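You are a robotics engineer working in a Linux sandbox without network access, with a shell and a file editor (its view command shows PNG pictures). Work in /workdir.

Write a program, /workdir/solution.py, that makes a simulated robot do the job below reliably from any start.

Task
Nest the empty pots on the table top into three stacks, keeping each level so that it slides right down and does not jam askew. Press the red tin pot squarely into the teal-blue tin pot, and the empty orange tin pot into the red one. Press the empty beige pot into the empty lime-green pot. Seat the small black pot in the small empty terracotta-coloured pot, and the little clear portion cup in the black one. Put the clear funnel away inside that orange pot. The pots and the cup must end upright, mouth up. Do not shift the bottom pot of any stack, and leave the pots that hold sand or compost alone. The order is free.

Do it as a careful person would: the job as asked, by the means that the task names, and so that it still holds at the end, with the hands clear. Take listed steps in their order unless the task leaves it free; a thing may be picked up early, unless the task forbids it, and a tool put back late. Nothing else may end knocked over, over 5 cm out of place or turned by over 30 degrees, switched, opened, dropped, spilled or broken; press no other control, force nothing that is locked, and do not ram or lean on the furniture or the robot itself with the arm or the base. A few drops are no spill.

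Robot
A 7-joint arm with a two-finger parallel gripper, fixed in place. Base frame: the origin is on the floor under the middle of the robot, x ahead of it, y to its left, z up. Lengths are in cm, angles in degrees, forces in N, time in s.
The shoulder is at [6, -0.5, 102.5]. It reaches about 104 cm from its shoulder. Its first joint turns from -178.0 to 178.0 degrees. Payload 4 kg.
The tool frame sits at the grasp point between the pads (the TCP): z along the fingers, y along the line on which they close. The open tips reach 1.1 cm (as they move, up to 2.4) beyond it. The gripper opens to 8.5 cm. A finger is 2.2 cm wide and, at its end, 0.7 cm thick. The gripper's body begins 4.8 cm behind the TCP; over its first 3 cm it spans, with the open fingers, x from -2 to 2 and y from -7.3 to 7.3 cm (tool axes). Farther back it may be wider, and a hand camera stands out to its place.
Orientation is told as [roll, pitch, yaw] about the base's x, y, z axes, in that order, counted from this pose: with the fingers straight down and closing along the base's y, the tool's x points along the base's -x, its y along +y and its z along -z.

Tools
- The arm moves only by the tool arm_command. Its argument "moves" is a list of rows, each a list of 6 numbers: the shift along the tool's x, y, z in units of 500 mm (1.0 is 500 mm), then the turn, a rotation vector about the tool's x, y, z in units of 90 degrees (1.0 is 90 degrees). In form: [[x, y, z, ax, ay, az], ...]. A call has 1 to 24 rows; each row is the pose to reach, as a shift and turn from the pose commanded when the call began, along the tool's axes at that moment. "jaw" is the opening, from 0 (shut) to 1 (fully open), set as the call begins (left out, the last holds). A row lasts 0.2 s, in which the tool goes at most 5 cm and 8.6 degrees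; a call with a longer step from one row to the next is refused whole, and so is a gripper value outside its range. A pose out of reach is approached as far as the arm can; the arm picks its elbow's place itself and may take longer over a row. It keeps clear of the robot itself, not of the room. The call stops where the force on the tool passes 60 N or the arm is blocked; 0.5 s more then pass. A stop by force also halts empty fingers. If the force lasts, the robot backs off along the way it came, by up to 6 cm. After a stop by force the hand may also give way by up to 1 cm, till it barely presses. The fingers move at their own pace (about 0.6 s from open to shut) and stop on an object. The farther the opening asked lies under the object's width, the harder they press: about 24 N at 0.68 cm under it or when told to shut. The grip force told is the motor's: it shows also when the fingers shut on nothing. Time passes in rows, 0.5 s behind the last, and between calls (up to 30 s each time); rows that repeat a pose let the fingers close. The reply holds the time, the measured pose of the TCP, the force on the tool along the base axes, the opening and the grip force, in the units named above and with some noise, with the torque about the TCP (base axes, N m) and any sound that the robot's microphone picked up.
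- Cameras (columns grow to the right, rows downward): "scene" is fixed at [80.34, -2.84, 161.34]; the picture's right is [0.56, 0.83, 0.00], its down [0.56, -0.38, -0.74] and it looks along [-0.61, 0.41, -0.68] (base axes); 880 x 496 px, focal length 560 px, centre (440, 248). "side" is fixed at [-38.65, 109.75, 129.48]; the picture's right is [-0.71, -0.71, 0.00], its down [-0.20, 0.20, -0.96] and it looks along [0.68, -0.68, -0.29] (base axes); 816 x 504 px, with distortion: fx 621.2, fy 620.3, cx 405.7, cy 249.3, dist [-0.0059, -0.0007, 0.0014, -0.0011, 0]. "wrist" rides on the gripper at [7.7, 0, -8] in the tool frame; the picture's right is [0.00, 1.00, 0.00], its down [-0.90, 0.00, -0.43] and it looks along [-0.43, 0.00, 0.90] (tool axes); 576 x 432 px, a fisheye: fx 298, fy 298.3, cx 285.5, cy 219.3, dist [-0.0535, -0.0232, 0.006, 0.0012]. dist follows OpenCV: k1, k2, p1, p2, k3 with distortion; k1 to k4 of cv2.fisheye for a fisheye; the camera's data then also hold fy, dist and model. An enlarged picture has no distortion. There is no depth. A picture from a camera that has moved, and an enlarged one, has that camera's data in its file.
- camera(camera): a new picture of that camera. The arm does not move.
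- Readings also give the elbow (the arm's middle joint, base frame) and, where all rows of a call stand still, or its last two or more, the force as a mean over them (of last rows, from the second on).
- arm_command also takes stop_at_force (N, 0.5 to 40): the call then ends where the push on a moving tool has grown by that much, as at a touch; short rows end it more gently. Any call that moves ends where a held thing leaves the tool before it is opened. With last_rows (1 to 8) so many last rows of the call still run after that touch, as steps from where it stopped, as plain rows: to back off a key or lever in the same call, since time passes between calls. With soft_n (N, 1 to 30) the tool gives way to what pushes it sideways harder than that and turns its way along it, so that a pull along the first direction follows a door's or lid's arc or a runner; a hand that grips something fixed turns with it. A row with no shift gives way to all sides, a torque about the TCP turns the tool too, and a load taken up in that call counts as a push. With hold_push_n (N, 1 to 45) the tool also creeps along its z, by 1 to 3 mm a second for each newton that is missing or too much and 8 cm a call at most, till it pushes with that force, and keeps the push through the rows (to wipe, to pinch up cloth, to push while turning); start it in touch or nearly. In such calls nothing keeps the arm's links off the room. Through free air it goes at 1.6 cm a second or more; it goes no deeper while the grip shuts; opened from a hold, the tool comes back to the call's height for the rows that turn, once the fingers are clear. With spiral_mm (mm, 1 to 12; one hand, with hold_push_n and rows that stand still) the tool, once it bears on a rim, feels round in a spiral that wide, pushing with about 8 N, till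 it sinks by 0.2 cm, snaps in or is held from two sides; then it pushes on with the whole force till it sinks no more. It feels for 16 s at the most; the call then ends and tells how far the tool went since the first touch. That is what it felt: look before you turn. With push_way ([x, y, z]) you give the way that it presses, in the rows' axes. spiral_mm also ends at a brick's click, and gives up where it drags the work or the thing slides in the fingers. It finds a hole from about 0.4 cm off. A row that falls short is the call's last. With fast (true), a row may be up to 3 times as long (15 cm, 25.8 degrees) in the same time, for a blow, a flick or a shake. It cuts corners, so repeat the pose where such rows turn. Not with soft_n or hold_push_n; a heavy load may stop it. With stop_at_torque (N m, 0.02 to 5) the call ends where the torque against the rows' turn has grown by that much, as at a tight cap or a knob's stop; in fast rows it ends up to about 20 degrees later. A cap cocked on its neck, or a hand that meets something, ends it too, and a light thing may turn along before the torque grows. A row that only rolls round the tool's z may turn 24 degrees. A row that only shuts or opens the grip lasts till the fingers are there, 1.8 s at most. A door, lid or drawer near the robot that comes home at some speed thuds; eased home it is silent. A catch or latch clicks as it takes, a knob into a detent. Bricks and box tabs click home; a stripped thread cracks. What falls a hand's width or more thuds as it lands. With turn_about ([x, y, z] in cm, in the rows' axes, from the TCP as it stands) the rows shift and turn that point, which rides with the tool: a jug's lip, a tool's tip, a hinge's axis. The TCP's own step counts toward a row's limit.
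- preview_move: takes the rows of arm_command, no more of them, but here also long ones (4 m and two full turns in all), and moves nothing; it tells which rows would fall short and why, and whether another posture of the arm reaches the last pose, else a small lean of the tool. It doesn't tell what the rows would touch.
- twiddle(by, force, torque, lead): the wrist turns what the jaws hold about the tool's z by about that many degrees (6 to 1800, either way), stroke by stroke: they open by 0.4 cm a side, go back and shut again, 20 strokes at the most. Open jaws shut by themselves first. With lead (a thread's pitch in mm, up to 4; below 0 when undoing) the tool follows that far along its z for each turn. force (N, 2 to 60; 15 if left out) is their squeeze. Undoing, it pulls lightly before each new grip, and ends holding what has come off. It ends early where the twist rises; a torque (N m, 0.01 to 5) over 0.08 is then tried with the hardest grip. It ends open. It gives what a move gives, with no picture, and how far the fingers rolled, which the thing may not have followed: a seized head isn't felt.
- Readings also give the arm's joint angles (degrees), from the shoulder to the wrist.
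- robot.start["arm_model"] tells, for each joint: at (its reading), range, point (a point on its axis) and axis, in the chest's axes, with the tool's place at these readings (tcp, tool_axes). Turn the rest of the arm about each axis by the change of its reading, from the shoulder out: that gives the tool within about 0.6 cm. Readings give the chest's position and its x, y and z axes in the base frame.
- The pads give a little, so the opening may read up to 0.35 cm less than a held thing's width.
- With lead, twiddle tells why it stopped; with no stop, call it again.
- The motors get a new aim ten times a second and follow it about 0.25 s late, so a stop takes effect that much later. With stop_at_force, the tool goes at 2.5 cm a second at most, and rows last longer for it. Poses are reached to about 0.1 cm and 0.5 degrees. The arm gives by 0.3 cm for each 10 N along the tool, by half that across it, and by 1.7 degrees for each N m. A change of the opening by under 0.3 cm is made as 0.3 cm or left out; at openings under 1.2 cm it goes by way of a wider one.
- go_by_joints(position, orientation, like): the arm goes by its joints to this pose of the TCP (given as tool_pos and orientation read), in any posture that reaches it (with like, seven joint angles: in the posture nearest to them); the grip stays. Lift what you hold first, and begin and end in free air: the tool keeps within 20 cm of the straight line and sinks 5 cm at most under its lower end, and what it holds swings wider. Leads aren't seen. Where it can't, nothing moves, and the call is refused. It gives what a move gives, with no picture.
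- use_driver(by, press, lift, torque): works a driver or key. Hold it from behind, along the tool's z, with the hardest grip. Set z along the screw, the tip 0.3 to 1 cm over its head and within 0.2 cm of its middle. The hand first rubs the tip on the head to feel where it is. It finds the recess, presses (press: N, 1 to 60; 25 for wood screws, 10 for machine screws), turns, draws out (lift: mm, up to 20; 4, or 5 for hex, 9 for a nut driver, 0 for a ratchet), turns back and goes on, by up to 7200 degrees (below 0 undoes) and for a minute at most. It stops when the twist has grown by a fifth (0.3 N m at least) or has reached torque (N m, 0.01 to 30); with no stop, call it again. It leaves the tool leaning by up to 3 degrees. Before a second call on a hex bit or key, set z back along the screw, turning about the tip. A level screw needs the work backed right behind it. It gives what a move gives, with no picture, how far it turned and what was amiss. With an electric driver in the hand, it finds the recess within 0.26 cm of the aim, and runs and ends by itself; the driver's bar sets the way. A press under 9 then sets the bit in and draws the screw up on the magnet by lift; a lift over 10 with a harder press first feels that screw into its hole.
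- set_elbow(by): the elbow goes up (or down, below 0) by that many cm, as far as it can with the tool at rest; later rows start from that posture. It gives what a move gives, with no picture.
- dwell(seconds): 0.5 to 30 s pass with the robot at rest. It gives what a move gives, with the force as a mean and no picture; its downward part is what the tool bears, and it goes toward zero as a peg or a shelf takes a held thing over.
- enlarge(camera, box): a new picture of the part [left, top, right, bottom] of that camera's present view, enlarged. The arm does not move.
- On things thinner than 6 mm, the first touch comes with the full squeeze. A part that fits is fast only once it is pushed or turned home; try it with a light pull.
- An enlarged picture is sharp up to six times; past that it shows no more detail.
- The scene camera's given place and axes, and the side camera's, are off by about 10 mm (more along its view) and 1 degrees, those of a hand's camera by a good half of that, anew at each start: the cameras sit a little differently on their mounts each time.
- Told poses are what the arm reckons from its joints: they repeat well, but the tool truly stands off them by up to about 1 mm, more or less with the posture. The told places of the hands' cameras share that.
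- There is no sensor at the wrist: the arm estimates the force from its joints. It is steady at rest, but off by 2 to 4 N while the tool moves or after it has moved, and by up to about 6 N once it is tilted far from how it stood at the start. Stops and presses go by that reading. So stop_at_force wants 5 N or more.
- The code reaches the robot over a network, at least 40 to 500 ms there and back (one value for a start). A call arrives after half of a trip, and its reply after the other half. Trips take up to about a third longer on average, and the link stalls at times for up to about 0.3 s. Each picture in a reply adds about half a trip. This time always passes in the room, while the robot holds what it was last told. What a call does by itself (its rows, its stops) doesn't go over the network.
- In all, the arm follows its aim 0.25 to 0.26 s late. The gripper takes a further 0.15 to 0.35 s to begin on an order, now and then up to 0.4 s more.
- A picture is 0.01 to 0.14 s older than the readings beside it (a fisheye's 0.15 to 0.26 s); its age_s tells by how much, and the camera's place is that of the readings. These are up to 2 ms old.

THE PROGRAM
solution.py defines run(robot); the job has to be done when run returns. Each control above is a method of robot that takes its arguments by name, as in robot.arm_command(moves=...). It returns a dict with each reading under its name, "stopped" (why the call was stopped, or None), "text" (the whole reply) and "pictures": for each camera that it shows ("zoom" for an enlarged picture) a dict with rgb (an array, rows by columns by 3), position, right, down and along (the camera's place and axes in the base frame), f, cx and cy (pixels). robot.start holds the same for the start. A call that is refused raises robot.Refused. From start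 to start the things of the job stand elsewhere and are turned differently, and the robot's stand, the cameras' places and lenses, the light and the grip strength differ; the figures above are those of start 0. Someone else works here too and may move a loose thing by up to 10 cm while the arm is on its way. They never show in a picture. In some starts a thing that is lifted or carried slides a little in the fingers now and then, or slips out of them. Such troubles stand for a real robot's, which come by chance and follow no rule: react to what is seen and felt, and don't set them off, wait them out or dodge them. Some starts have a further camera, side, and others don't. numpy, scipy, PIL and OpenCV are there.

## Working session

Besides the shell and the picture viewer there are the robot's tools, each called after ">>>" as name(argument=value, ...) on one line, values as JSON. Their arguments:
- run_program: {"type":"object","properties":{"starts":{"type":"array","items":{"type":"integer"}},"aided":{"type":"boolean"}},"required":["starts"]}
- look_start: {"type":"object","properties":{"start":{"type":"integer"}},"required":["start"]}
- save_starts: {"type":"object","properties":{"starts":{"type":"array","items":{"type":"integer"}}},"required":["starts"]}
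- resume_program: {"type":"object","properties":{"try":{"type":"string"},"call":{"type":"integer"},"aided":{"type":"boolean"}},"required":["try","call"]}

Start 0 reads:
time: 0.0
tool_pos: [36.05, 10.75, 117.38]
orientation: [0.0, 0.0, 0.0]
contact_force: [0.0, 0.0, 0.0]
moment: [0.0, 0.0, 0.0]
gripper_width: 8.53
finger_force: 0.1
joint angles: [0.8, 1.6, -19.3, 81.6, 0.5, 96.9, 160.0]
elbow: [7.01, -0.59, 144.5]
chest position: [-0.0, -0.02, 102.5]
chest axes: [[1.0, 0.0, 0.0], [0.0, 1.0, 0.0], [0.0, 0.0, 1.0]]
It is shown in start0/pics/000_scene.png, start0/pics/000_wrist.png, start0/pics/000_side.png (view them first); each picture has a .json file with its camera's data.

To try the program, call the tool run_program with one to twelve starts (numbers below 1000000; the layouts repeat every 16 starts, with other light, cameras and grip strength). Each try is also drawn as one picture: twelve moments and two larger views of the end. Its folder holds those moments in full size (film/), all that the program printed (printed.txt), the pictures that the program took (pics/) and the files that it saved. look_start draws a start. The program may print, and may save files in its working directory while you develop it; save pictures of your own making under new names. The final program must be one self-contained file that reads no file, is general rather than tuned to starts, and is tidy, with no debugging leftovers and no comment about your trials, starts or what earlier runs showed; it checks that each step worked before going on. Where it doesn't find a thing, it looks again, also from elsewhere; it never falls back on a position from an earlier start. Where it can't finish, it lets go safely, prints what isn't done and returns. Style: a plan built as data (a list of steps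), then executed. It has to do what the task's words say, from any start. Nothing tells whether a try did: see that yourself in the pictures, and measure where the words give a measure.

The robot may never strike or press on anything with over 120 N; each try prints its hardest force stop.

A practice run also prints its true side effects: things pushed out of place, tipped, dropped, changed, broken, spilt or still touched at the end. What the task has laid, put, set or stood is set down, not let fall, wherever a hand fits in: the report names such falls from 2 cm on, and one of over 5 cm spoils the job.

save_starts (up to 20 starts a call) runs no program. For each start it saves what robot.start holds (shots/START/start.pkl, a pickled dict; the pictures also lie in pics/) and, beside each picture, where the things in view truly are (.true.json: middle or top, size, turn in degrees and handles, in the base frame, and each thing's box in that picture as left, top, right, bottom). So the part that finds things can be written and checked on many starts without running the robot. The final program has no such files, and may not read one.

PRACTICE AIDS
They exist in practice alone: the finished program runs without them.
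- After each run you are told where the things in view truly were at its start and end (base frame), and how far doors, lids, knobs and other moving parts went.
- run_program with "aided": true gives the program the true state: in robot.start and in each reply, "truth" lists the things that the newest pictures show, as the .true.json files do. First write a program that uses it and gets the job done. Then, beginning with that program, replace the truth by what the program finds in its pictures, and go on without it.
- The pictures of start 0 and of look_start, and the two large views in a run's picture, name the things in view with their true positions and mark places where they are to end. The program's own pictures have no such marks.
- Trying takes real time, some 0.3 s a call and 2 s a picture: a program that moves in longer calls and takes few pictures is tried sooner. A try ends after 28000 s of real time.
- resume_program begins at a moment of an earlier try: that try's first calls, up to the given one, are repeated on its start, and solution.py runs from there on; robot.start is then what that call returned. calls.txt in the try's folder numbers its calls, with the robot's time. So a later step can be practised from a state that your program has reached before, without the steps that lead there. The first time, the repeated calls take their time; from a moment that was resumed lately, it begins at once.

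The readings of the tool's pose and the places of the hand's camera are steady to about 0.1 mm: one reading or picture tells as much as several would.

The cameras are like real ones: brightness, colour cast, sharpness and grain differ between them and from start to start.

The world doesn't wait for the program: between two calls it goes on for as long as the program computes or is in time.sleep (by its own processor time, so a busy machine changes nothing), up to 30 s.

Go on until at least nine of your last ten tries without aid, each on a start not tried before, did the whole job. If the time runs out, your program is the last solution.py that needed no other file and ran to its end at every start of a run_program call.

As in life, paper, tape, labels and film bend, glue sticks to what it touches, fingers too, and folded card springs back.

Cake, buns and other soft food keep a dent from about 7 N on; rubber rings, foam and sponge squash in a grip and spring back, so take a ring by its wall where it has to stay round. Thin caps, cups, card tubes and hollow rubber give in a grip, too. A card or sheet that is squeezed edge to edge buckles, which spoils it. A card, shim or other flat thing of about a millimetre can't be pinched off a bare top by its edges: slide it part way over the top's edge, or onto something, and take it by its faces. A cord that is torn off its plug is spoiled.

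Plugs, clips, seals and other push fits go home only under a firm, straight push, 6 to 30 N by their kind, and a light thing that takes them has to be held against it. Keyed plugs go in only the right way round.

```bash
cd /workdir; ls -laR . | head -50; cat start0/pics/*.json; nproc; free -g; python3 -c "import cv2, numpy, scipy; print(cv2.__version__, numpy.__version__, scipy.__version__)"; python3 --version; pip list 2>/dev/null
```

```text
.:
total 16
drwxr-xr-x  4 agent agent 4096 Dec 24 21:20 .
drwxr-xr-x 22 root  root  4096 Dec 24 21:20 ..
drwxr-xr-x  2 agent agent 4096 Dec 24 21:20 pics
drwxr-xr-x  3 agent agent 4096 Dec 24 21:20 start0

./pics:
total 8
drwxr-xr-x 2 agent agent 4096 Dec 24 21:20 .
drwxr-xr-x 4 agent agent 4096 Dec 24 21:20 ..

./start0:
total 12
drwxr-xr-x 3 agent agent 4096 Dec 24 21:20 .
drwxr-xr-x 4 agent agent 4096 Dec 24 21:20 ..
drwxr-xr-x 2 agent agent 4096 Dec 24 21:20 pics

./start0/pics:
total 1816
drwxr-xr-x 2 agent agent   4096 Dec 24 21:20 .
drwxr-xr-x 3 agent agent   4096 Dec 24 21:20 ..
-rw-r--r-- 1 agent agent    195 Jan  1  1970 000_scene.json
-rw-r--r-- 1 agent agent 838634 Jan  1  1970 000_scene.png
-rw-r--r-- 1 agent agent    279 Jan  1  1970 000_side.json
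-rw-r--r-- 1 agent agent 634459 Jan  1  1970 000_side.png
-rw-r--r-- 1 agent agent    268 Jan  1  1970 000_wrist.json
-rw-r--r-- 1 agent agent 364456 Jan  1  1970 000_wrist.png
{"position": [80.34, -2.84, 161.34], "right": [0.5554, 0.8316, 0.0], "down": [0.5622, -0.3755, -0.7368], "along": [-0.6128, 0.4092, -0.6761], "f": 559.5, "cx": 440.0, "cy": 248.0, "age_s": 0.096}{"position": [-38.65, 109.75, 129.48], "right": [-0.7074, -0.7068, 0.0], "down": [-0.2045, 0.2047, -0.9572], "along": [0.6765, -0.6772, -0.2893], "f": 621.2, "cx": 405.7, "cy": 249.3, "fy": 620.3, "dist": [-0.0059, -0.0007, 0.0014, -0.0011, 0], "model": "radial", "age_s": 0.056}{"position": [28.37, 10.79, 125.38], "right": [-0.0023, 1.0, 0.0001], "down": [0.9019, 0.002, 0.4319], "along": [0.4319, 0.0011, -0.9019], "f": 298.0, "cx": 285.5, "cy": 219.3, "fy": 298.3, "dist": [-0.0535, -0.0232, 0.006, 0.0012], "model": "fisheye", "age_s": 0.244}2
               total        used        free      shared  buff/cache   available
Mem:               3           0           3           0           0           3
Swap:              0           0           0
4.12.0 2.3.5 1.16.1
Python 3.13.15
```

View /workdir/start0/pics/000_scene.png

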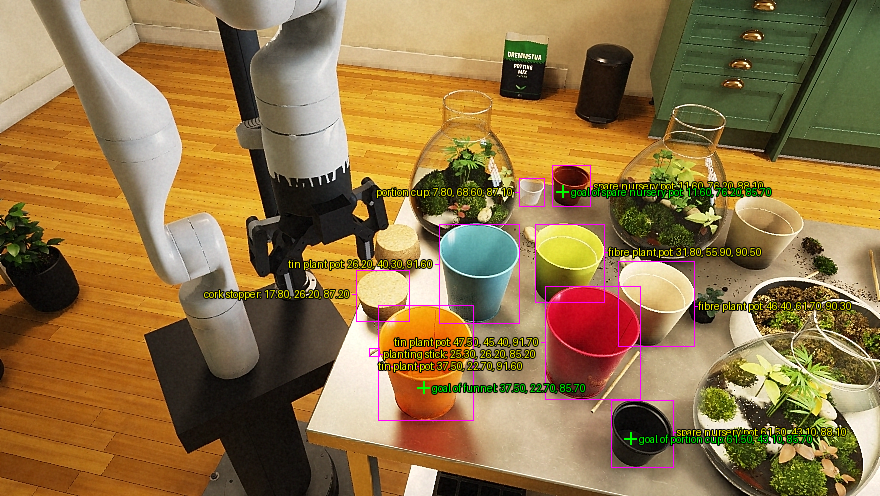

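View /workdir/start0/pics/000_wrist.png

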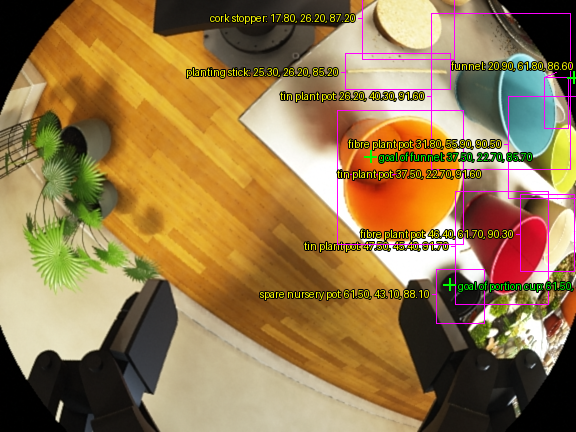

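View /workdir/start0/pics/000_side.png

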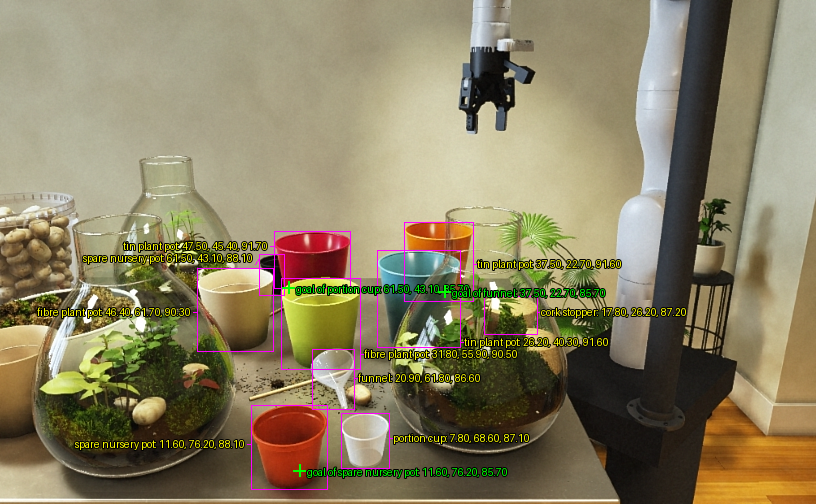

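>>> save_starts(starts=[0,1,2,3,4,5,6,7,8,9,10,11,12,13,14,15])

```text
shots/0: start.pkl, pics/000_scene.true.json, pics/000_wrist.true.json, pics/000_side.true.json
shots/1: start.pkl, pics/000_scene.true.json, pics/000_wrist.true.json, pics/000_side.true.json
shots/2: start.pkl, pics/000_scene.true.json, pics/000_wrist.true.json, pics/000_side.true.json
shots/3: start.pkl, pics/000_scene.true.json, pics/000_wrist.true.json, pics/000_side.true.json
shots/4: start.pkl, pics/000_scene.true.json, pics/000_wrist.true.json, pics/000_side.true.json
shots/5: start.pkl, pics/000_scene.true.json, pics/000_wrist.true.json, pics/000_side.true.json
shots/6: start.pkl, pics/000_scene.true.json, pics/000_wrist.true.json, pics/000_side.true.json
shots/7: start.pkl, pics/000_scene.true.json, pics/000_wrist.true.json, pics/000_side.true.json
shots/8: start.pkl, pics/000_scene.true.json, pics/000_wrist.true.json, pics/000_side.true.json
shots/9: start.pkl, pics/000_scene.true.json, pics/000_wrist.true.json, pics/000_side.true.json
shots/10: start.pkl, pics/000_scene.true.json, pics/000_wrist.true.json, pics/000_side.true.json
shots/11: start.pkl, pics/000_scene.true.json, pics/000_wrist.true.json, pics/000_side.true.json
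shots/12: start.pkl, pics/000_scene.true.json, pics/000_wrist.true.json, pics/000_side.true.json
shots/13: start.pkl, pics/000_scene.true.json, pics/000_wrist.true.json, pics/000_side.true.json
shots/14: start.pkl, pics/000_scene.true.json, pics/000_wrist.true.json, pics/000_side.true.json
shots/15: start.pkl, pics/000_scene.true.json, pics/000_wrist.true.json, pics/000_side.true.json
```

```bash
cd /workdir; ls -R shots/0; cat shots/0/pics/000_scene.true.json; echo; cat shots/0/pics/000_side.true.json; echo; python3 -c "
import pickle
s=pickle.load(open('shots/0/start.pkl','rb'))
for k,v in s.items():
    if k=='pictures':
        for c,p in v.items(): print(c,{a:(b.shape if a=='rgb' else b) for a,b in p.items()})
    else: print(k,v)
"
```

```text
shots/0:
pics
start.pkl

shots/0/pics:
000_scene.json
000_scene.png
000_scene.true.json
000_side.json
000_side.png
000_side.true.json
000_wrist.json
000_wrist.png
000_wrist.true.json
{"time_s": 0.0, "things": [{"name": "tin plant pot", "centre": [47.5, 45.4, 91.7], "size": [13.0, 12.7, 13.4], "yaw": -25.0, "tilt": 0, "foot_top_z": [85.0, 98.4], "box": [545, 286, 640, 399]}, {"name": "tin plant pot", "centre": [26.2, 40.3, 91.6], "size": [12.9, 12.6, 13.2], "yaw": 135.0, "tilt": 0, "foot_top_z": [85.0, 98.2], "box": [439, 224, 519, 323]}, {"name": "tin plant pot", "centre": [37.5, 22.7, 91.6], "size": [12.9, 12.6, 13.2], "yaw": 44.0, "tilt": 0, "foot_top_z": [85.0, 98.2], "box": [378, 305, 473, 420]}, {"name": "fibre plant pot", "centre": [46.4, 61.7, 90.3], "size": [11.8, 11.5, 10.6], "yaw": 135.0, "tilt": 0, "foot_top_z": [85.0, 95.6], "box": [618, 261, 694, 346]}, {"name": "fibre plant pot", "centre": [31.8, 55.9, 90.5], "size": [11.9, 11.6, 11.0], "yaw": 135.0, "tilt": 0, "foot_top_z": [85.0, 96.0], "box": [535, 224, 604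, 302]}, {"name": "spare nursery pot", "centre": [61.5, 43.1, 88.1], "size": [7.8, 7.8, 6.2], "yaw": 135.0, "tilt": 0, "foot_top_z": [85.0, 91.2], "box": [611, 400, 673, 467]}, {"name": "spare nursery pot", "centre": [11.6, 76.2, 88.1], "size": [7.8, 7.8, 6.2], "yaw": -43.0, "tilt": 0, "foot_top_z": [85.0, 91.2], "box": [552, 165, 590, 206]}, {"name": "portion cup", "centre": [7.8, 68.6, 87.1], "size": [5.2, 5.2, 4.2], "yaw": 135.0, "tilt": 0, "foot_top_z": [85.0, 89.2], "box": [519, 178, 544, 206]}, {"name": "funnel", "centre": [20.9, 61.8, 86.6], "size": [6.0, 6.0, 8.0], "yaw": 100.0, "tilt": 71, "foot_top_z": [81.6, 91.6]}, {"name": "planting stick", "centre": [25.3, 26.2, 85.2], "size": [15.2, 0.5, 0.5], "yaw": 99.0, "tilt": 0, "foot_top_z": [85.0, 85.5], "box": [369, 348, 379, 356]}, {"name": "cork stopper", "centre": [17.8, 26.2, 87.2], "size": [9.2, 9.2, 4.4], "yaw": -175.0, "tilt": 0, "foot_top_z": [85.0, 89.4], "box": [356, 270, 409, 321]}]}
{"time_s": 0.0, "things": [{"name": "tin plant pot", "centre": [47.5, 45.4, 91.7], "size": [13.0, 12.7, 13.4], "yaw": -25.0, "tilt": 0, "foot_top_z": [85.0, 98.4], "box": [274, 231, 350, 288]}, {"name": "tin plant pot", "centre": [26.2, 40.3, 91.6], "size": [12.9, 12.6, 13.2], "yaw": 135.0, "tilt": 0, "foot_top_z": [85.0, 98.2], "box": [377, 250, 460, 347]}, {"name": "tin plant pot", "centre": [37.5, 22.7, 91.6], "size": [12.9, 12.6, 13.2], "yaw": 44.0, "tilt": 0, "foot_top_z": [85.0, 98.2], "box": [404, 222, 473, 301]}, {"name": "fibre plant pot", "centre": [46.4, 61.7, 90.3], "size": [11.8, 11.5, 10.6], "yaw": 135.0, "tilt": 0, "foot_top_z": [85.0, 95.6], "box": [197, 268, 273, 351]}, {"name": "fibre plant pot", "centre": [31.8, 55.9, 90.5], "size": [11.9, 11.6, 11.0], "yaw": 135.0, "tilt": 0, "foot_top_z": [85.0, 96.0], "box":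 [281, 278, 360, 369]}, {"name": "spare nursery pot", "centre": [61.5, 43.1, 88.1], "size": [7.8, 7.8, 6.2], "yaw": 135.0, "tilt": 0, "foot_top_z": [85.0, 91.2], "box": [259, 254, 284, 295]}, {"name": "spare nursery pot", "centre": [11.6, 76.2, 88.1], "size": [7.8, 7.8, 6.2], "yaw": -43.0, "tilt": 0, "foot_top_z": [85.0, 91.2], "box": [251, 405, 327, 489]}, {"name": "portion cup", "centre": [7.8, 68.6, 87.1], "size": [5.2, 5.2, 4.2], "yaw": 135.0, "tilt": 0, "foot_top_z": [85.0, 89.2], "box": [341, 413, 389, 468]}, {"name": "funnel", "centre": [20.9, 61.8, 86.6], "size": [6.0, 6.0, 8.0], "yaw": 100.0, "tilt": 71, "foot_top_z": [81.6, 91.6], "box": [312, 349, 354, 409]}, {"name": "planting stick", "centre": [25.3, 26.2, 85.2], "size": [15.2, 0.5, 0.5], "yaw": 99.0, "tilt": 0, "foot_top_z": [85.0, 85.5]}, {"name": "cork stopper", "centre": [17.8, 26.2, 87.2], "size": [9.2, 9.2, 4.4], "yaw": -175.0, "tilt": 0, "foot_top_z": [85.0, 89.4], "box": [484, 296, 537, 334]}]}
stopped None
text time: 0.0
tool_pos: [36.05, 10.75, 117.38]
orientation: [0.0, 0.0, 0.0]
contact_force: [0.0, 0.0, 0.0]
moment: [0.0, 0.0, 0.0]
gripper_width: 8.53
finger_force: 0.1
joint angles: [0.8, 1.6, -19.3, 81.6, 0.5, 96.9, 160.0]
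elbow: [7.01, -0.59, 144.5]
chest position: [-0.0, -0.02, 102.5]
chest axes: [[1.0, 0.0, 0.0], [0.0, 1.0, 0.0], [0.0, 0.0, 1.0]]
time 0.0
tool_pos [36.05, 10.75, 117.38]
orientation [0.0, 0.0, 0.0]
contact_force [0.0, 0.0, 0.0]
moment [0.0, 0.0, 0.0]
gripper_width 8.53
finger_force 0.1
joint angles [0.8, 1.6, -19.3, 81.6, 0.5, 96.9, 160.0]
elbow [7.01, -0.59, 144.5]
chest position [-0.0, -0.02, 102.5]
chest axes [[1.0, 0.0, 0.0], [0.0, 1.0, 0.0], [0.0, 0.0, 1.0]]
scene {'position': array([ 80.34,  -2.84, 161.34]), 'right': array([0.5554, 0.8316, 0.    ]), 'down': array([ 0.5622, -0.3755, -0.7368]), 'along': array([-0.6128,  0.4092, -0.6761]), 'f': 559.5, 'cx': 440.0, 'cy': 248.0, 'age_s': 0.096, 'rgb': (496, 880, 3)}
wrist {'position': array([ 28.37,  10.79, 125.38]), 'right': array([-2.3e-03,  1.0e+00,  1.0e-04]), 'down': array([0.9019, 0.002 , 0.4319]), 'along': array([ 0.4319,  0.0011, -0.9019]), 'f': 298.0, 'cx': 285.5, 'cy': 219.3, 'fy': 298.3, 'dist': array([-0.0535, -0.0232,  0.006 ,  0.0012]), 'model': 'fisheye', 'age_s': 0.244, 'rgb': (432, 576, 3)}
side {'position': array([-38.65, 109.75, 129.48]), 'right': array([-0.7074, -0.7068,  0.    ]), 'down': array([-0.2045,  0.2047, -0.9572]), 'along': array([ 0.6765, -0.6772, -0.2893]), 'f': 621.2, 'cx': 405.7, 'cy': 249.3, 'fy': 620.3, 'dist': array([-0.0059, -0.0007,  0.0014, -0.0011,  0.    ]), 'model': 'radial', 'age_s': 0.056, 'rgb': (504, 816, 3)}
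arm_model {'at': [0.76, 1.57, -19.32, 81.59, 0.53, 96.89, 160.04], 'range': [[-175.0, 175.0], [-126.0, 126.0], [-175.0, 175.0], [2.0, 145.0], [-175.0, 175.0], [-117.0, 117.0], [-175.0, 175.0]], 'point': [[6.0, 0.0, -12.84], [6.01, -0.54, 0.0], [6.59, -1.17, 21.03], [6.95, -0.56, 42.07], [26.18, 7.12, 44.58], [36.05, 10.73, 45.86], [36.06, 10.75, 29.12]], 'axis': [[0.0, 0.0, 1.0], [-0.0133, 0.9999, 0.0], [-0.0275, -0.0004, -0.9996], [-0.3431, 0.9392, 0.0091], [-0.9328, -0.3396, -0.1205], [-0.3421, 0.9397, -0.0001], [-0.0006, -0.0001, 1.0]], 'slides': [False, False, False, False, False, False, False], 'tcp': [36.06, 10.75, 14.91], 'tool_axes': [[-1.0, -0.0007, -0.0006], [-0.0007, 1.0, 0.0001], [0.0006, 0.0001, -1.0]]}
```

View /workdir/shots/0/pics/000_scene.png

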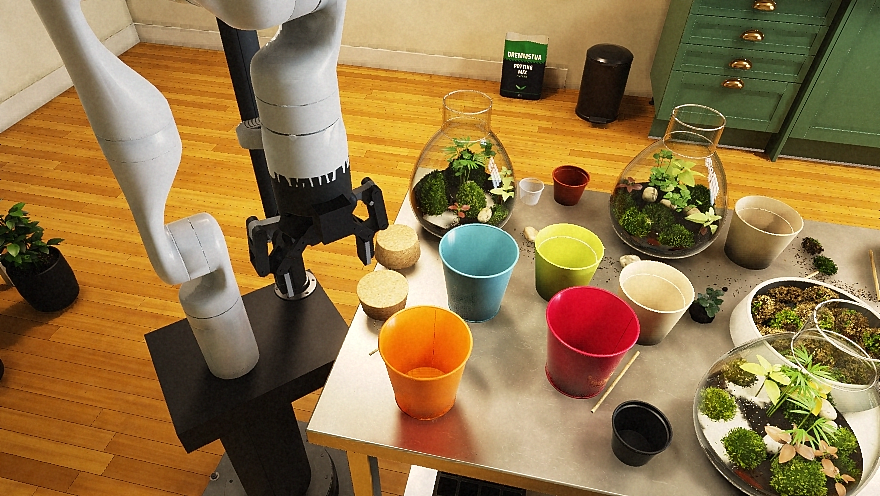

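```bash
cd /workdir; mkdir -p v; cat > tab.py <<'E'
import json,glob,pickle,sys
for s in range(16):
    st=pickle.load(open(f'shots/{s}/start.pkl','rb'))
    th={}
    for f in glob.glob(f'shots/{s}/pics/*.true.json'):
        for t in json.load(open(f))['things']:
            th[(t['name'],tuple(t['centre']))]=t
    print('== start',s,'tool',st['tool_pos'],st['orientation'],'chest',st['chest position'],'cams',{k:list(v['position']) for k,v in st['pictures'].items() if k!='wrist'}.__repr__().replace('np.float64',''))
    for k,t in sorted(th.items()):
        print('   ',t['name'],t['centre'],t['size'],t['yaw'],t['tilt'],t['foot_top_z'])
E
python3 tab.py
python3 -c "
import cv2,numpy as np
for g in range(4):
    ims=[cv2.imread(f'shots/{s}/pics/000_scene.png') for s in range(4*g,4*g+4)]
    print([i.shape for i in ims])
    ims=[cv2.resize(i,(880,496)) for i in ims]
    cv2.imwrite(f'v/sc{g}.png',np.vstack([np.hstack(ims[:2]),np.hstack(ims[2:])]))
"
```

```text
== start 0 tool [36.05, 10.75, 117.38] [0.0, 0.0, 0.0] chest [-0.0, -0.02, 102.5] cams {'scene': [(80.34), (-2.84), (161.34)], 'side': [(-38.65), (109.75), (129.48)]}
    cork stopper [17.8, 26.2, 87.2] [9.2, 9.2, 4.4] -175.0 0 [85.0, 89.4]
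    fibre plant pot [31.8, 55.9, 90.5] [11.9, 11.6, 11.0] 135.0 0 [85.0, 96.0]
    fibre plant pot [46.4, 61.7, 90.3] [11.8, 11.5, 10.6] 135.0 0 [85.0, 95.6]
    funnel [20.9, 61.8, 86.6] [6.0, 6.0, 8.0] 100.0 71 [81.6, 91.6]
    planting stick [25.3, 26.2, 85.2] [15.2, 0.5, 0.5] 99.0 0 [85.0, 85.5]
    portion cup [7.8, 68.6, 87.1] [5.2, 5.2, 4.2] 135.0 0 [85.0, 89.2]
    spare nursery pot [11.6, 76.2, 88.1] [7.8, 7.8, 6.2] -43.0 0 [85.0, 91.2]
    spare nursery pot [61.5, 43.1, 88.1] [7.8, 7.8, 6.2] 135.0 0 [85.0, 91.2]
    tin plant pot [26.2, 40.3, 91.6] [12.9, 12.6, 13.2] 135.0 0 [85.0, 98.2]
    tin plant pot [37.5, 22.7, 91.6] [12.9, 12.6, 13.2] 44.0 0 [85.0, 98.2]
    tin plant pot [47.5, 45.4, 91.7] [13.0, 12.7, 13.4] -25.0 0 [85.0, 98.4]
== start 1 tool [36.66, 25.06, 117.39] [0.1, 0.0, 0.0] chest [-0.01, -0.01, 102.48] cams {'scene': [(-28.24), (50.09), (176.77)], 'side': [(89.59), (-22.76), (128.39)]}
    cork stopper [7.3, 27.9, 87.2] [9.2, 9.2, 4.4] 135.0 180 [85.0, 89.4]
    cork stopper [17.8, 19.1, 87.2] [9.2, 9.2, 4.4] -175.0 0 [85.0, 89.4]
    fibre plant pot [31.8, 48.8, 90.5] [11.9, 11.6, 11.0] 135.0 0 [85.0, 96.0]
    fibre plant pot [46.4, 54.7, 90.3] [11.8, 11.5, 10.6] 135.0 0 [85.0, 95.6]
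    funnel [20.9, 54.7, 86.6] [6.0, 6.0, 8.0] 100.0 71 [81.6, 91.6]
    pebble [12.5, 45.2, 90.9] [4.0, 2.6, 1.9] -57.0 11 [89.6, 92.2]
    planting stick [25.3, 19.1, 85.2] [15.2, 0.5, 0.5] 99.0 0 [85.0, 85.5]
    planting stick [52.2, 42.7, 85.2] [15.2, 0.5, 0.5] 105.0 0 [85.0, 85.5]
    portion cup [7.8, 61.5, 87.1] [5.2, 5.2, 4.2] 135.0 0 [85.0, 89.2]
    spare nursery pot [14.8, 67.2, 88.1] [7.8, 7.8, 6.2] 135.0 0 [85.0, 91.2]
    spare nursery pot [61.9, 32.0, 88.1] [7.8, 7.8, 6.2] -69.0 0 [85.0, 91.2]
    tin plant pot [26.2, 33.2, 91.6] [12.9, 12.6, 13.2] 135.0 0 [85.0, 98.2]
    tin plant pot [37.2, 21.2, 91.6] [12.9, 12.6, 13.2] -132.0 0 [85.0, 98.2]
    tin plant pot [47.5, 38.4, 91.7] [13.0, 12.7, 13.4] -25.0 0 [85.0, 98.4]
== start 2 tool [33.07, 17.92, 117.38] [0.0, 0.0, 0.1] chest [0.02, -0.02, 102.49] cams {'scene': [(78.62), (-2.44), (168.06)], 'side': [(-14.54), (113.79), (137.8)]}
    cork stopper [7.3, 27.9, 87.2] [9.2, 9.2, 4.4] 135.0 180 [85.0, 89.4]
    cork stopper [17.8, 19.1, 87.2] [9.2, 9.2, 4.4] -175.0 0 [85.0, 89.4]
    fibre plant pot [31.8, 48.8, 90.5] [11.9, 11.6, 11.0] 135.0 0 [85.0, 96.0]
    fibre plant pot [46.4, 54.7, 90.3] [11.8, 11.5, 10.6] 135.0 0 [85.0, 95.6]
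    funnel [20.9, 54.7, 86.6] [6.0, 6.0, 8.0] 100.0 71 [81.6, 91.6]
    pebble [12.5, 45.2, 90.9] [4.0, 2.6, 1.9] -57.0 11 [89.6, 92.2]
    planting stick [25.3, 19.1, 85.2] [15.2, 0.5, 0.5] 99.0 0 [85.0, 85.5]
    planting stick [52.2, 42.7, 85.2] [15.2, 0.5, 0.5] 105.0 0 [85.0, 85.5]
    portion cup [7.8, 61.5, 87.1] [5.2, 5.2, 4.2] 135.0 0 [85.0, 89.2]
    spare nursery pot [12.6, 69.9, 88.1] [7.8, 7.8, 6.2] 116.0 0 [85.0, 91.2]
    spare nursery pot [61.5, 36.1, 88.1] [7.8, 7.8, 6.2] 135.0 0 [85.0, 91.2]
    tin plant pot [26.2, 33.2, 91.6] [12.9, 12.6, 13.2] 135.0 0 [85.0, 98.2]
    tin plant pot [41.5, 16.6, 91.6] [12.9, 12.6, 13.2] -85.0 0 [85.0, 98.2]
    tin plant pot [47.5, 38.4, 91.7] [13.0, 12.7, 13.4] -25.0 0 [85.0, 98.4]
== start 3 tool [27.01, 26.2, 120.54] [0.1, 0.0, 0.0] chest [0.0, 0.0, 102.47] cams {'scene': [(80.55), (8.71), (170.27)], 'side': [(-58.45), (120.04), (145.12)]}
    cork stopper [7.3, 27.9, 87.2] [9.2, 9.2, 4.4] 135.0 180 [85.0, 89.4]
    cork stopper [17.8, 19.1, 87.2] [9.2, 9.2, 4.4] -175.0 0 [85.0, 89.4]
    fibre plant pot [31.8, 48.8, 90.5] [11.9, 11.6, 11.0] 135.0 0 [85.0, 96.0]
    fibre plant pot [46.4, 54.7, 90.3] [11.8, 11.5, 10.6] 135.0 0 [85.0, 95.6]
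    funnel [20.9, 54.7, 86.6] [6.0, 6.0, 8.0] 100.0 71 [81.6, 91.6]
    pebble [3.3, 48.0, 91.0] [3.7, 2.8, 2.1] -176.0 9 [89.7, 92.4]
    pebble [12.5, 45.2, 90.9] [4.0, 2.6, 1.9] -57.0 11 [89.6, 92.2]
    planting stick [25.3, 19.1, 85.2] [15.2, 0.5, 0.5] 99.0 0 [85.0, 85.5]
    portion cup [7.8, 61.5, 87.1] [5.2, 5.2, 4.2] 135.0 0 [85.0, 89.2]
    spare nursery pot [14.8, 67.2, 88.1] [7.8, 7.8, 6.2] 135.0 0 [85.0, 91.2]
    spare nursery pot [61.5, 36.1, 88.1] [7.8, 7.8, 6.2] 135.0 0 [85.0, 91.2]
    terrarium [4.3, 45.4, 98.5] [22.4, 22.4, 27.0] 135.0 0 [85.0, 112.0]
    tin plant pot [26.2, 33.2, 91.6] [12.9, 12.6, 13.2] 135.0 0 [85.0, 98.2]
    tin plant pot [40.2, 21.8, 91.6] [12.9, 12.6, 13.2] 127.0 0 [85.0, 98.2]
    tin plant pot [47.5, 38.4, 91.7] [13.0, 12.7, 13.4] -25.0 0 [85.0, 98.4]
== start 4 tool [12.6, 35.43, 117.41] [0.1, 0.0, 0.1] chest [0.01, -0.01, 102.48] cams {'scene': [(78.95), (33.47), (178.19)], 'side': [(-33.47), (108.75), (131.93)]}
    cork stopper [3.8, 31.5, 87.2] [9.2, 9.2, 4.4] 135.0 180 [85.0, 89.4]
    cork stopper [14.2, 22.7, 87.2] [9.2, 9.2, 4.4] -175.0 0 [85.0, 89.4]
    fibre plant pot [28.3, 52.3, 90.5] [11.9, 11.6, 11.0] 135.0 0 [85.0, 96.0]
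    fibre plant pot [42.8, 58.2, 90.3] [11.8, 11.5, 10.6] 135.0 0 [85.0, 95.6]
    funnel [17.4, 58.2, 86.6] [6.0, 6.0, 8.0] 100.0 71 [81.6, 91.6]
    pebble [-0.2, 51.5, 91.0] [3.7, 2.8, 2.1] -176.0 9 [89.7, 92.4]
    pebble [8.9, 48.8, 90.9] [4.0, 2.6, 1.9] -57.0 11 [89.6, 92.2]
    pebble [14.2, 57.1, 85.9] [4.1, 3.0, 1.9] 173.0 8 [84.7, 87.2]
    planting stick [21.8, 22.6, 85.2] [15.2, 0.5, 0.5] 99.0 0 [85.0, 85.5]
    portion cup [4.2, 65.1, 87.1] [5.2, 5.2, 4.2] 135.0 0 [85.0, 89.2]
    spare nursery pot [12.3, 68.9, 88.1] [7.8, 7.8, 6.2] -39.0 0 [85.0, 91.2]
    spare nursery pot [58.0, 39.6, 88.1] [7.8, 7.8, 6.2] 135.0 0 [85.0, 91.2]
    terrarium [0.8, 48.9, 98.5] [22.4, 22.4, 27.0] 135.0 0 [85.0, 112.0]
    tin plant pot [22.6, 36.8, 91.6] [12.9, 12.6, 13.2] 135.0 0 [85.0, 98.2]
    tin plant pot [34.0, 19.6, 91.6] [12.9, 12.6, 13.2] -124.0 0 [85.0, 98.2]
    tin plant pot [43.9, 41.9, 91.7] [13.0, 12.7, 13.4] -25.0 0 [85.0, 98.4]
== start 5 tool [10.73, 36.03, 120.34] [0.1, 0.0, 0.0] chest [-0.01, -0.01, 102.47] cams {'scene': [(87.34), (28.8), (167.55)], 'side': [(-41.9), (96.24), (124.38)]}
    cork stopper [3.8, 31.5, 87.2] [9.2, 9.2, 4.4] 135.0 180 [85.0, 89.4]
    cork stopper [14.2, 22.7, 87.2] [9.2, 9.2, 4.4] -175.0 0 [85.0, 89.4]
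    fibre plant pot [28.3, 52.3, 90.5] [11.9, 11.6, 11.0] 135.0 0 [85.0, 96.0]
    fibre plant pot [42.8, 58.2, 90.3] [11.8, 11.5, 10.6] 135.0 0 [85.0, 95.6]
    funnel [17.4, 58.2, 86.6] [6.0, 6.0, 8.0] 100.0 71 [81.6, 91.6]
    pebble [-0.2, 51.5, 91.0] [3.7, 2.8, 2.1] -176.0 9 [89.7, 92.4]
    pebble [8.9, 48.8, 90.9] [4.0, 2.6, 1.9] -57.0 11 [89.6, 92.2]
    pebble [14.2, 57.1, 85.9] [4.1, 3.0, 1.9] 173.0 8 [84.7, 87.2]
    planting stick [21.8, 22.6, 85.2] [15.2, 0.5, 0.5] 99.0 0 [85.0, 85.5]
    portion cup [4.2, 65.1, 87.1] [5.2, 5.2, 4.2] 135.0 0 [85.0, 89.2]
    spare nursery pot [11.3, 70.7, 88.1] [7.8, 7.8, 6.2] 135.0 0 [85.0, 91.2]
    spare nursery pot [55.6, 32.3, 88.1] [7.8, 7.8, 6.2] 50.0 0 [85.0, 91.2]
    terrarium [0.8, 48.9, 98.5] [22.4, 22.4, 27.0] 135.0 0 [85.0, 112.0]
    tin plant pot [22.6, 36.8, 91.6] [12.9, 12.6, 13.2] 135.0 0 [85.0, 98.2]
    tin plant pot [36.1, 23.3, 91.6] [12.9, 12.6, 13.2] 135.0 0 [85.0, 98.2]
    tin plant pot [43.9, 41.9, 91.7] [13.0, 12.7, 13.4] -25.0 0 [85.0, 98.4]
== start 6 tool [2.65, 37.51, 117.42] [0.0, 0.0, 0.1] chest [-0.0, -0.0, 102.49] cams {'scene': [(83.33), (60.9), (173.88)], 'side': [(76.87), (-35.96), (129.98)]}
    cork stopper [10.8, 24.4, 87.2] [9.2, 9.2, 4.4] 135.0 180 [85.0, 89.4]
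    cork stopper [21.3, 15.6, 87.2] [9.2, 9.2, 4.4] -175.0 0 [85.0, 89.4]
    fibre plant pot [35.4, 45.3, 90.5] [11.9, 11.6, 11.0] 135.0 0 [85.0, 96.0]
    fibre plant pot [49.9, 51.1, 90.3] [11.8, 11.5, 10.6] 135.0 0 [85.0, 95.6]
    funnel [24.4, 51.2, 86.6] [6.0, 6.0, 8.0] 100.0 71 [81.6, 91.6]
    pebble [6.9, 44.4, 91.0] [3.7, 2.8, 2.1] -176.0 9 [89.7, 92.4]
    pebble [16.0, 41.7, 90.9] [4.0, 2.6, 1.9] -57.0 11 [89.6, 92.2]
    pebble [21.3, 50.1, 85.9] [4.1, 3.0, 1.9] 173.0 8 [84.7, 87.2]
    portion cup [11.3, 58.0, 87.1] [5.2, 5.2, 4.2] 135.0 0 [85.0, 89.2]
    spare nursery pot [18.4, 63.6, 88.1] [7.8, 7.8, 6.2] 135.0 0 [85.0, 91.2]
    spare nursery pot [65.1, 32.5, 88.1] [7.8, 7.8, 6.2] 135.0 0 [85.0, 91.2]
    terrarium [7.9, 41.9, 98.5] [22.4, 22.4, 27.0] 135.0 0 [85.0, 112.0]
    tin plant pot [29.7, 29.7, 91.6] [12.9, 12.6, 13.2] 135.0 0 [85.0, 98.2]
    tin plant pot [43.8, 13.0, 91.6] [12.9, 12.6, 13.2] 49.0 0 [85.0, 98.2]
    tin plant pot [51.0, 34.8, 91.7] [13.0, 12.7, 13.4] -25.0 0 [85.0, 98.4]
== start 7 tool [11.05, 35.96, 117.43] [0.1, 0.0, 0.1] chest [-0.0, -0.01, 102.47] cams {'scene': [(110.46), (60.88), (198.34)], 'side': [(94.35), (-20.2), (131.13)]}
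    cork stopper [10.8, 24.4, 87.2] [9.2, 9.2, 4.4] 135.0 180 [85.0, 89.4]
    cork stopper [21.3, 15.6, 87.2] [9.2, 9.2, 4.4] -175.0 0 [85.0, 89.4]
    fibre plant pot [35.4, 45.3, 90.5] [11.9, 11.6, 11.0] 135.0 0 [85.0, 96.0]
    fibre plant pot [49.9, 51.1, 90.3] [11.8, 11.5, 10.6] 135.0 0 [85.0, 95.6]
    funnel [24.4, 51.2, 86.6] [6.0, 6.0, 8.0] 100.0 71 [81.6, 91.6]
    pebble [6.9, 44.4, 91.0] [3.7, 2.8, 2.1] -176.0 9 [89.7, 92.4]
    pebble [16.0, 41.7, 90.9] [4.0, 2.6, 1.9] -57.0 11 [89.6, 92.2]
    pebble [21.3, 50.1, 85.9] [4.1, 3.0, 1.9] 173.0 8 [84.7, 87.2]
    planting stick [30.3, 53.2, 85.2] [15.2, 0.5, 0.5] 78.0 0 [85.0, 85.5]
    portion cup [11.3, 58.0, 87.1] [5.2, 5.2, 4.2] 135.0 0 [85.0, 89.2]
    spare nursery pot [15.7, 65.8, 88.1] [7.8, 7.8, 6.2] 45.0 0 [85.0, 91.2]
    spare nursery pot [65.1, 32.5, 88.1] [7.8, 7.8, 6.2] 135.0 0 [85.0, 91.2]
    terrarium [7.9, 41.9, 98.5] [22.4, 22.4, 27.0] 135.0 0 [85.0, 112.0]
    tin plant pot [29.7, 29.7, 91.6] [12.9, 12.6, 13.2] 135.0 0 [85.0, 98.2]
    tin plant pot [44.4, 12.6, 91.6] [12.9, 12.6, 13.2] -90.0 0 [85.0, 98.2]
    tin plant pot [51.0, 34.8, 91.7] [13.0, 12.7, 13.4] -25.0 0 [85.0, 98.4]
== start 8 tool [29.01, 23.98, 120.92] [0.0, 0.0, -0.1] chest [-0.01, 0.02, 102.47] cams {'scene': [(-0.77), (90.06), (180.25)], 'side': [(91.6), (-13.73), (138.59)]}
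    cork stopper [10.8, 31.5, 87.2] [9.2, 9.2, 4.4] 135.0 180 [85.0, 89.4]
    cork stopper [21.3, 22.7, 87.2] [9.2, 9.2, 4.4] -175.0 0 [85.0, 89.4]
    fibre plant pot [35.4, 52.3, 90.5] [11.9, 11.6, 11.0] 135.0 0 [85.0, 96.0]
    fibre plant pot [49.9, 58.2, 90.3] [11.8, 11.5, 10.6] 135.0 0 [85.0, 95.6]
    funnel [24.4, 58.2, 86.6] [6.0, 6.0, 8.0] 100.0 71 [81.6, 91.6]
    pebble [16.0, 48.8, 90.9] [4.0, 2.6, 1.9] -57.0 11 [89.6, 92.2]
    planting stick [28.9, 22.6, 85.2] [15.2, 0.5, 0.5] 99.0 0 [85.0, 85.5]
    portion cup [11.3, 65.1, 87.1] [5.2, 5.2, 4.2] 135.0 0 [85.0, 89.2]
    spare nursery pot [16.4, 73.1, 88.1] [7.8, 7.8, 6.2] -73.0 0 [85.0, 91.2]
    spare nursery pot [65.1, 39.6, 88.1] [7.8, 7.8, 6.2] 135.0 0 [85.0, 91.2]
    terrarium [7.9, 48.9, 98.5] [22.4, 22.4, 27.0] 135.0 0 [85.0, 112.0]
    tin plant pot [29.7, 36.8, 91.6] [12.9, 12.6, 13.2] 135.0 0 [85.0, 98.2]
    tin plant pot [43.0, 19.4, 91.6] [12.9, 12.6, 13.2] 147.0 0 [85.0, 98.2]
    tin plant pot [51.0, 41.9, 91.7] [13.0, 12.7, 13.4] -25.0 0 [85.0, 98.4]
== start 9 tool [33.3, 17.54, 117.36] [0.0, 0.0, 0.0] chest [0.01, 0.0, 102.48] cams {'scene': [(83.02), (15.76), (177.79)], 'side': [(103.25), (-11.68), (123.79)]}
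    cork stopper [14.4, 27.9, 87.2] [9.2, 9.2, 4.4] 135.0 180 [85.0, 89.4]
    cork stopper [24.8, 19.1, 87.2] [9.2, 9.2, 4.4] -175.0 0 [85.0, 89.4]
    fibre plant pot [38.9, 48.8, 90.5] [11.9, 11.6, 11.0] 135.0 0 [85.0, 96.0]
    fibre plant pot [53.4, 54.7, 90.3] [11.8, 11.5, 10.6] 135.0 0 [85.0, 95.6]
    funnel [28.0, 54.7, 86.6] [6.0, 6.0, 8.0] 100.0 71 [81.6, 91.6]
    pebble [19.5, 45.2, 90.9] [4.0, 2.6, 1.9] -57.0 11 [89.6, 92.2]
    planting stick [32.4, 19.1, 85.2] [15.2, 0.5, 0.5] 99.0 0 [85.0, 85.5]
    portion cup [14.8, 61.5, 87.1] [5.2, 5.2, 4.2] 135.0 0 [85.0, 89.2]
    spare nursery pot [20.0, 68.4, 88.1] [7.8, 7.8, 6.2] 133.0 0 [85.0, 91.2]
    spare nursery pot [68.6, 36.1, 88.1] [7.8, 7.8, 6.2] 135.0 0 [85.0, 91.2]
    terrarium [11.4, 45.4, 98.5] [22.4, 22.4, 27.0] 135.0 0 [85.0, 112.0]
    tin plant pot [33.2, 33.2, 91.6] [12.9, 12.6, 13.2] 135.0 0 [85.0, 98.2]
    tin plant pot [47.5, 17.5, 91.6] [12.9, 12.6, 13.2] -37.0 0 [85.0, 98.2]
    tin plant pot [54.5, 38.4, 91.7] [13.0, 12.7, 13.4] -25.0 0 [85.0, 98.4]
== start 10 tool [42.45, 16.61, 122.27] [0.0, -0.1, 0.0] chest [0.0, -0.01, 102.49] cams {'scene': [(114.73), (6.84), (190.79)], 'side': [(-17.75), (115.4), (124.61)]}
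    cork stopper [17.8, 19.1, 87.2] [9.2, 9.2, 4.4] -175.0 0 [85.0, 89.4]
    fibre plant pot [31.8, 48.8, 90.5] [11.9, 11.6, 11.0] 135.0 0 [85.0, 96.0]
    fibre plant pot [46.4, 54.7, 90.3] [11.8, 11.5, 10.6] 135.0 0 [85.0, 95.6]
    funnel [20.9, 54.7, 86.6] [6.0, 6.0, 8.0] 100.0 71 [81.6, 91.6]
    planting stick [25.3, 19.1, 85.2] [15.2, 0.5, 0.5] 99.0 0 [85.0, 85.5]
    portion cup [7.8, 61.5, 87.1] [5.2, 5.2, 4.2] 135.0 0 [85.0, 89.2]
    spare nursery pot [13.9, 68.4, 88.1] [7.8, 7.8, 6.2] 77.0 0 [85.0, 91.2]
    spare nursery pot [61.9, 32.8, 88.1] [7.8, 7.8, 6.2] -129.0 0 [85.0, 91.2]
    tin plant pot [26.2, 33.2, 91.6] [12.9, 12.6, 13.2] 135.0 0 [85.0, 98.2]
    tin plant pot [42.2, 16.1, 91.6] [12.9, 12.6, 13.2] -148.0 0 [85.0, 98.2]
    tin plant pot [47.5, 38.4, 91.7] [13.0, 12.7, 13.4] -25.0 0 [85.0, 98.4]
== start 11 tool [35.87, 11.58, 120.57] [0.2, -0.1, 0.0] chest [-0.0, -0.01, 102.47] cams {'scene': [(93.16), (61.9), (163.26)], 'side': [(95.38), (-58.75), (154.5)]}
    cork stopper [10.8, 24.4, 87.2] [9.2, 9.2, 4.4] 135.0 180 [85.0, 89.4]
    cork stopper [21.3, 15.6, 87.2] [9.2, 9.2, 4.4] -175.0 0 [85.0, 89.4]
    fibre plant pot [35.4, 45.3, 90.5] [11.9, 11.6, 11.0] 135.0 0 [85.0, 96.0]
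    fibre plant pot [49.9, 51.1, 90.3] [11.8, 11.5, 10.6] 135.0 0 [85.0, 95.6]
    funnel [24.4, 51.2, 86.6] [6.0, 6.0, 8.0] 100.0 71 [81.6, 91.6]
    planting stick [28.9, 15.6, 85.2] [15.2, 0.5, 0.5] 99.0 0 [85.0, 85.5]
    portion cup [11.3, 58.0, 87.1] [5.2, 5.2, 4.2] 135.0 0 [85.0, 89.2]
    spare nursery pot [18.4, 63.6, 88.1] [7.8, 7.8, 6.2] 135.0 0 [85.0, 91.2]
    spare nursery pot [65.1, 32.5, 88.1] [7.8, 7.8, 6.2] 135.0 0 [85.0, 91.2]
    tin plant pot [29.7, 29.7, 91.6] [12.9, 12.6, 13.2] 135.0 0 [85.0, 98.2]
    tin plant pot [43.3, 12.9, 91.6] [12.9, 12.6, 13.2] -8.0 0 [85.0, 98.2]
    tin plant pot [51.0, 34.8, 91.7] [13.0, 12.7, 13.4] -25.0 0 [85.0, 98.4]
== start 12 tool [17.91, 33.03, 120.23] [0.0, 0.0, -0.1] chest [-0.01, -0.0, 102.47] cams {'scene': [(81.55), (-2.79), (154.29)], 'side': [(-42.86), (96.38), (130.13)]}
    cork stopper [3.8, 31.5, 87.2] [9.2, 9.2, 4.4] 135.0 180 [85.0, 89.4]
    cork stopper [14.2, 22.7, 87.2] [9.2, 9.2, 4.4] -175.0 0 [85.0, 89.4]
    fibre plant pot [28.3, 52.3, 90.5] [11.9, 11.6, 11.0] 135.0 0 [85.0, 96.0]
    fibre plant pot [42.8, 58.2, 90.3] [11.8, 11.5, 10.6] 135.0 0 [85.0, 95.6]
    funnel [17.4, 58.2, 86.6] [6.0, 6.0, 8.0] 100.0 71 [81.6, 91.6]
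    pebble [-0.2, 51.5, 91.0] [3.7, 2.8, 2.1] -176.0 9 [89.7, 92.4]
    pebble [8.9, 48.8, 90.9] [4.0, 2.6, 1.9] -57.0 11 [89.6, 92.2]
    pebble [14.2, 57.1, 85.9] [4.1, 3.0, 1.9] 173.0 8 [84.7, 87.2]
    planting stick [21.8, 22.6, 85.2] [15.2, 0.5, 0.5] 99.0 0 [85.0, 85.5]
    portion cup [4.2, 65.1, 87.1] [5.2, 5.2, 4.2] 135.0 0 [85.0, 89.2]
    spare nursery pot [11.3, 70.7, 88.1] [7.8, 7.8, 6.2] 135.0 0 [85.0, 91.2]
    spare nursery pot [58.0, 39.6, 88.1] [7.8, 7.8, 6.2] 135.0 0 [85.0, 91.2]
    terrarium [0.8, 48.9, 98.5] [22.4, 22.4, 27.0] 135.0 0 [85.0, 112.0]
    tin plant pot [22.6, 36.8, 91.6] [12.9, 12.6, 13.2] 135.0 0 [85.0, 98.2]
    tin plant pot [34.4, 27.4, 91.6] [12.9, 12.6, 13.2] 38.0 0 [85.0, 98.2]
    tin plant pot [43.9, 41.9, 91.7] [13.0, 12.7, 13.4] -25.0 0 [85.0, 98.4]
== start 13 tool [10.95, 35.99, 117.42] [0.0, 0.0, 0.1] chest [0.01, -0.0, 102.48] cams {'scene': [(78.13), (5.46), (177.39)], 'side': [(106.21), (68.63), (141.23)]}
    cork stopper [10.8, 24.4, 87.2] [9.2, 9.2, 4.4] 135.0 180 [85.0, 89.4]
    cork stopper [21.3, 15.6, 87.2] [9.2, 9.2, 4.4] -175.0 0 [85.0, 89.4]
    fibre plant pot [35.4, 45.3, 90.5] [11.9, 11.6, 11.0] 135.0 0 [85.0, 96.0]
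    fibre plant pot [49.9, 51.1, 90.3] [11.8, 11.5, 10.6] 135.0 0 [85.0, 95.6]
    funnel [24.4, 51.2, 86.6] [6.0, 6.0, 8.0] 100.0 71 [81.6, 91.6]
    pebble [6.9, 44.4, 91.0] [3.7, 2.8, 2.1] -176.0 9 [89.7, 92.4]
    pebble [16.0, 41.7, 90.9] [4.0, 2.6, 1.9] -57.0 11 [89.6, 92.2]
    pebble [21.3, 50.1, 85.9] [4.1, 3.0, 1.9] 173.0 8 [84.7, 87.2]
    planting stick [30.3, 53.2, 85.2] [15.2, 0.5, 0.5] 78.0 0 [85.0, 85.5]
    portion cup [11.3, 58.0, 87.1] [5.2, 5.2, 4.2] 135.0 0 [85.0, 89.2]
    spare nursery pot [16.3, 65.3, 88.1] [7.8, 7.8, 6.2] 54.0 0 [85.0, 91.2]
    spare nursery pot [64.1, 27.2, 88.1] [7.8, 7.8, 6.2] -28.0 0 [85.0, 91.2]
    terrarium [7.9, 41.9, 98.5] [22.4, 22.4, 27.0] 135.0 0 [85.0, 112.0]
    tin plant pot [29.7, 29.7, 91.6] [12.9, 12.6, 13.2] 135.0 0 [85.0, 98.2]
    tin plant pot [44.3, 13.8, 91.6] [12.9, 12.6, 13.2] 66.0 0 [85.0, 98.2]
    tin plant pot [51.0, 34.8, 91.7] [13.0, 12.7, 13.4] -25.0 0 [85.0, 98.4]
== start 14 tool [12.47, 35.48, 121.52] [0.0, 0.0, 0.1] chest [-0.01, 0.0, 102.49] cams {'scene': [(66.49), (-16.26), (170.87)], 'side': [(-14.07), (101.27), (144.36)]}
    cork stopper [10.8, 24.4, 87.2] [9.2, 9.2, 4.4] 135.0 180 [85.0, 89.4]
    cork stopper [21.3, 15.6, 87.2] [9.2, 9.2, 4.4] -175.0 0 [85.0, 89.4]
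    fibre plant pot [35.4, 45.3, 90.5] [11.9, 11.6, 11.0] 135.0 0 [85.0, 96.0]
    fibre plant pot [49.9, 51.1, 90.3] [11.8, 11.5, 10.6] 135.0 0 [85.0, 95.6]
    funnel [24.4, 51.2, 86.6] [6.0, 6.0, 8.0] 100.0 71 [81.6, 91.6]
    pebble [6.9, 44.4, 91.0] [3.7, 2.8, 2.1] -176.0 9 [89.7, 92.4]
    pebble [16.0, 41.7, 90.9] [4.0, 2.6, 1.9] -57.0 11 [89.6, 92.2]
    pebble [21.3, 50.1, 85.9] [4.1, 3.0, 1.9] 173.0 8 [84.7, 87.2]
    planting stick [30.3, 53.2, 85.2] [15.2, 0.5, 0.5] 78.0 0 [85.0, 85.5]
    portion cup [11.3, 58.0, 87.1] [5.2, 5.2, 4.2] 135.0 0 [85.0, 89.2]
    spare nursery pot [18.4, 63.6, 88.1] [7.8, 7.8, 6.2] 135.0 0 [85.0, 91.2]
    spare nursery pot [65.1, 32.5, 88.1] [7.8, 7.8, 6.2] 135.0 0 [85.0, 91.2]
    terrarium [7.9, 41.9, 98.5] [22.4, 22.4, 27.0] 135.0 0 [85.0, 112.0]
    tin plant pot [29.7, 29.7, 91.6] [12.9, 12.6, 13.2] 135.0 0 [85.0, 98.2]
    tin plant pot [42.7, 11.9, 91.6] [12.9, 12.6, 13.2] -113.0 0 [85.0, 98.2]
    tin plant pot [51.0, 34.8, 91.7] [13.0, 12.7, 13.4] -25.0 0 [85.0, 98.4]
== start 15 tool [32.66, -18.68, 120.92] [0.0, 0.1, 0.0] chest [-0.01, -0.01, 102.49] cams {'scene': [(-3.84), (73.51), (204.63)], 'side': [(126.52), (-20.6), (125.39)]}
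    cork stopper [26.1, 6.0, 87.2] [9.2, 9.2, 4.4] 140.0 0 [85.0, 89.4]
    fibre plant pot [57.0, 17.0, 90.5] [11.9, 11.6, 11.0] 90.0 0 [85.0, 96.0]
    fibre plant pot [71.4, 10.9, 90.3] [11.8, 11.5, 10.6] 90.0 0 [85.0, 95.6]
    funnel [53.5, 28.9, 86.6] [6.0, 6.0, 8.0] 55.0 71 [81.6, 91.6]
    planting stick [31.4, 0.6, 85.2] [15.2, 0.5, 0.5] 54.0 0 [85.0, 85.5]
    portion cup [49.0, 43.0, 87.1] [5.2, 5.2, 4.2] 90.0 0 [85.0, 89.2]
    spare nursery pot [58.0, 42.0, 88.1] [7.8, 7.8, 6.2] 90.0 0 [85.0, 91.2]
    spare nursery pot [64.1, -15.9, 88.1] [7.8, 7.8, 6.2] 98.0 0 [85.0, 91.2]
    tin plant pot [39.3, -10.3, 91.6] [12.9, 12.6, 13.2] 105.0 0 [85.0, 98.2]
    tin plant pot [42.0, 10.0, 91.6] [12.9, 12.6, 13.2] 90.0 0 [85.0, 98.2]
    tin plant pot [60.7, -1.4, 91.7] [13.0, 12.7, 13.4] -70.0 0 [85.0, 98.4]
[(496, 880, 3), (496, 880, 3), (496, 880, 3), (496, 880, 3)]
[(496, 880, 3), (496, 880, 3), (496, 880, 3), (496, 880, 3)]
[(496, 880, 3), (496, 880, 3), (496, 880, 3), (496, 880, 3)]
[(496, 880, 3), (496, 880, 3), (496, 880, 3), (496, 880, 3)]
```

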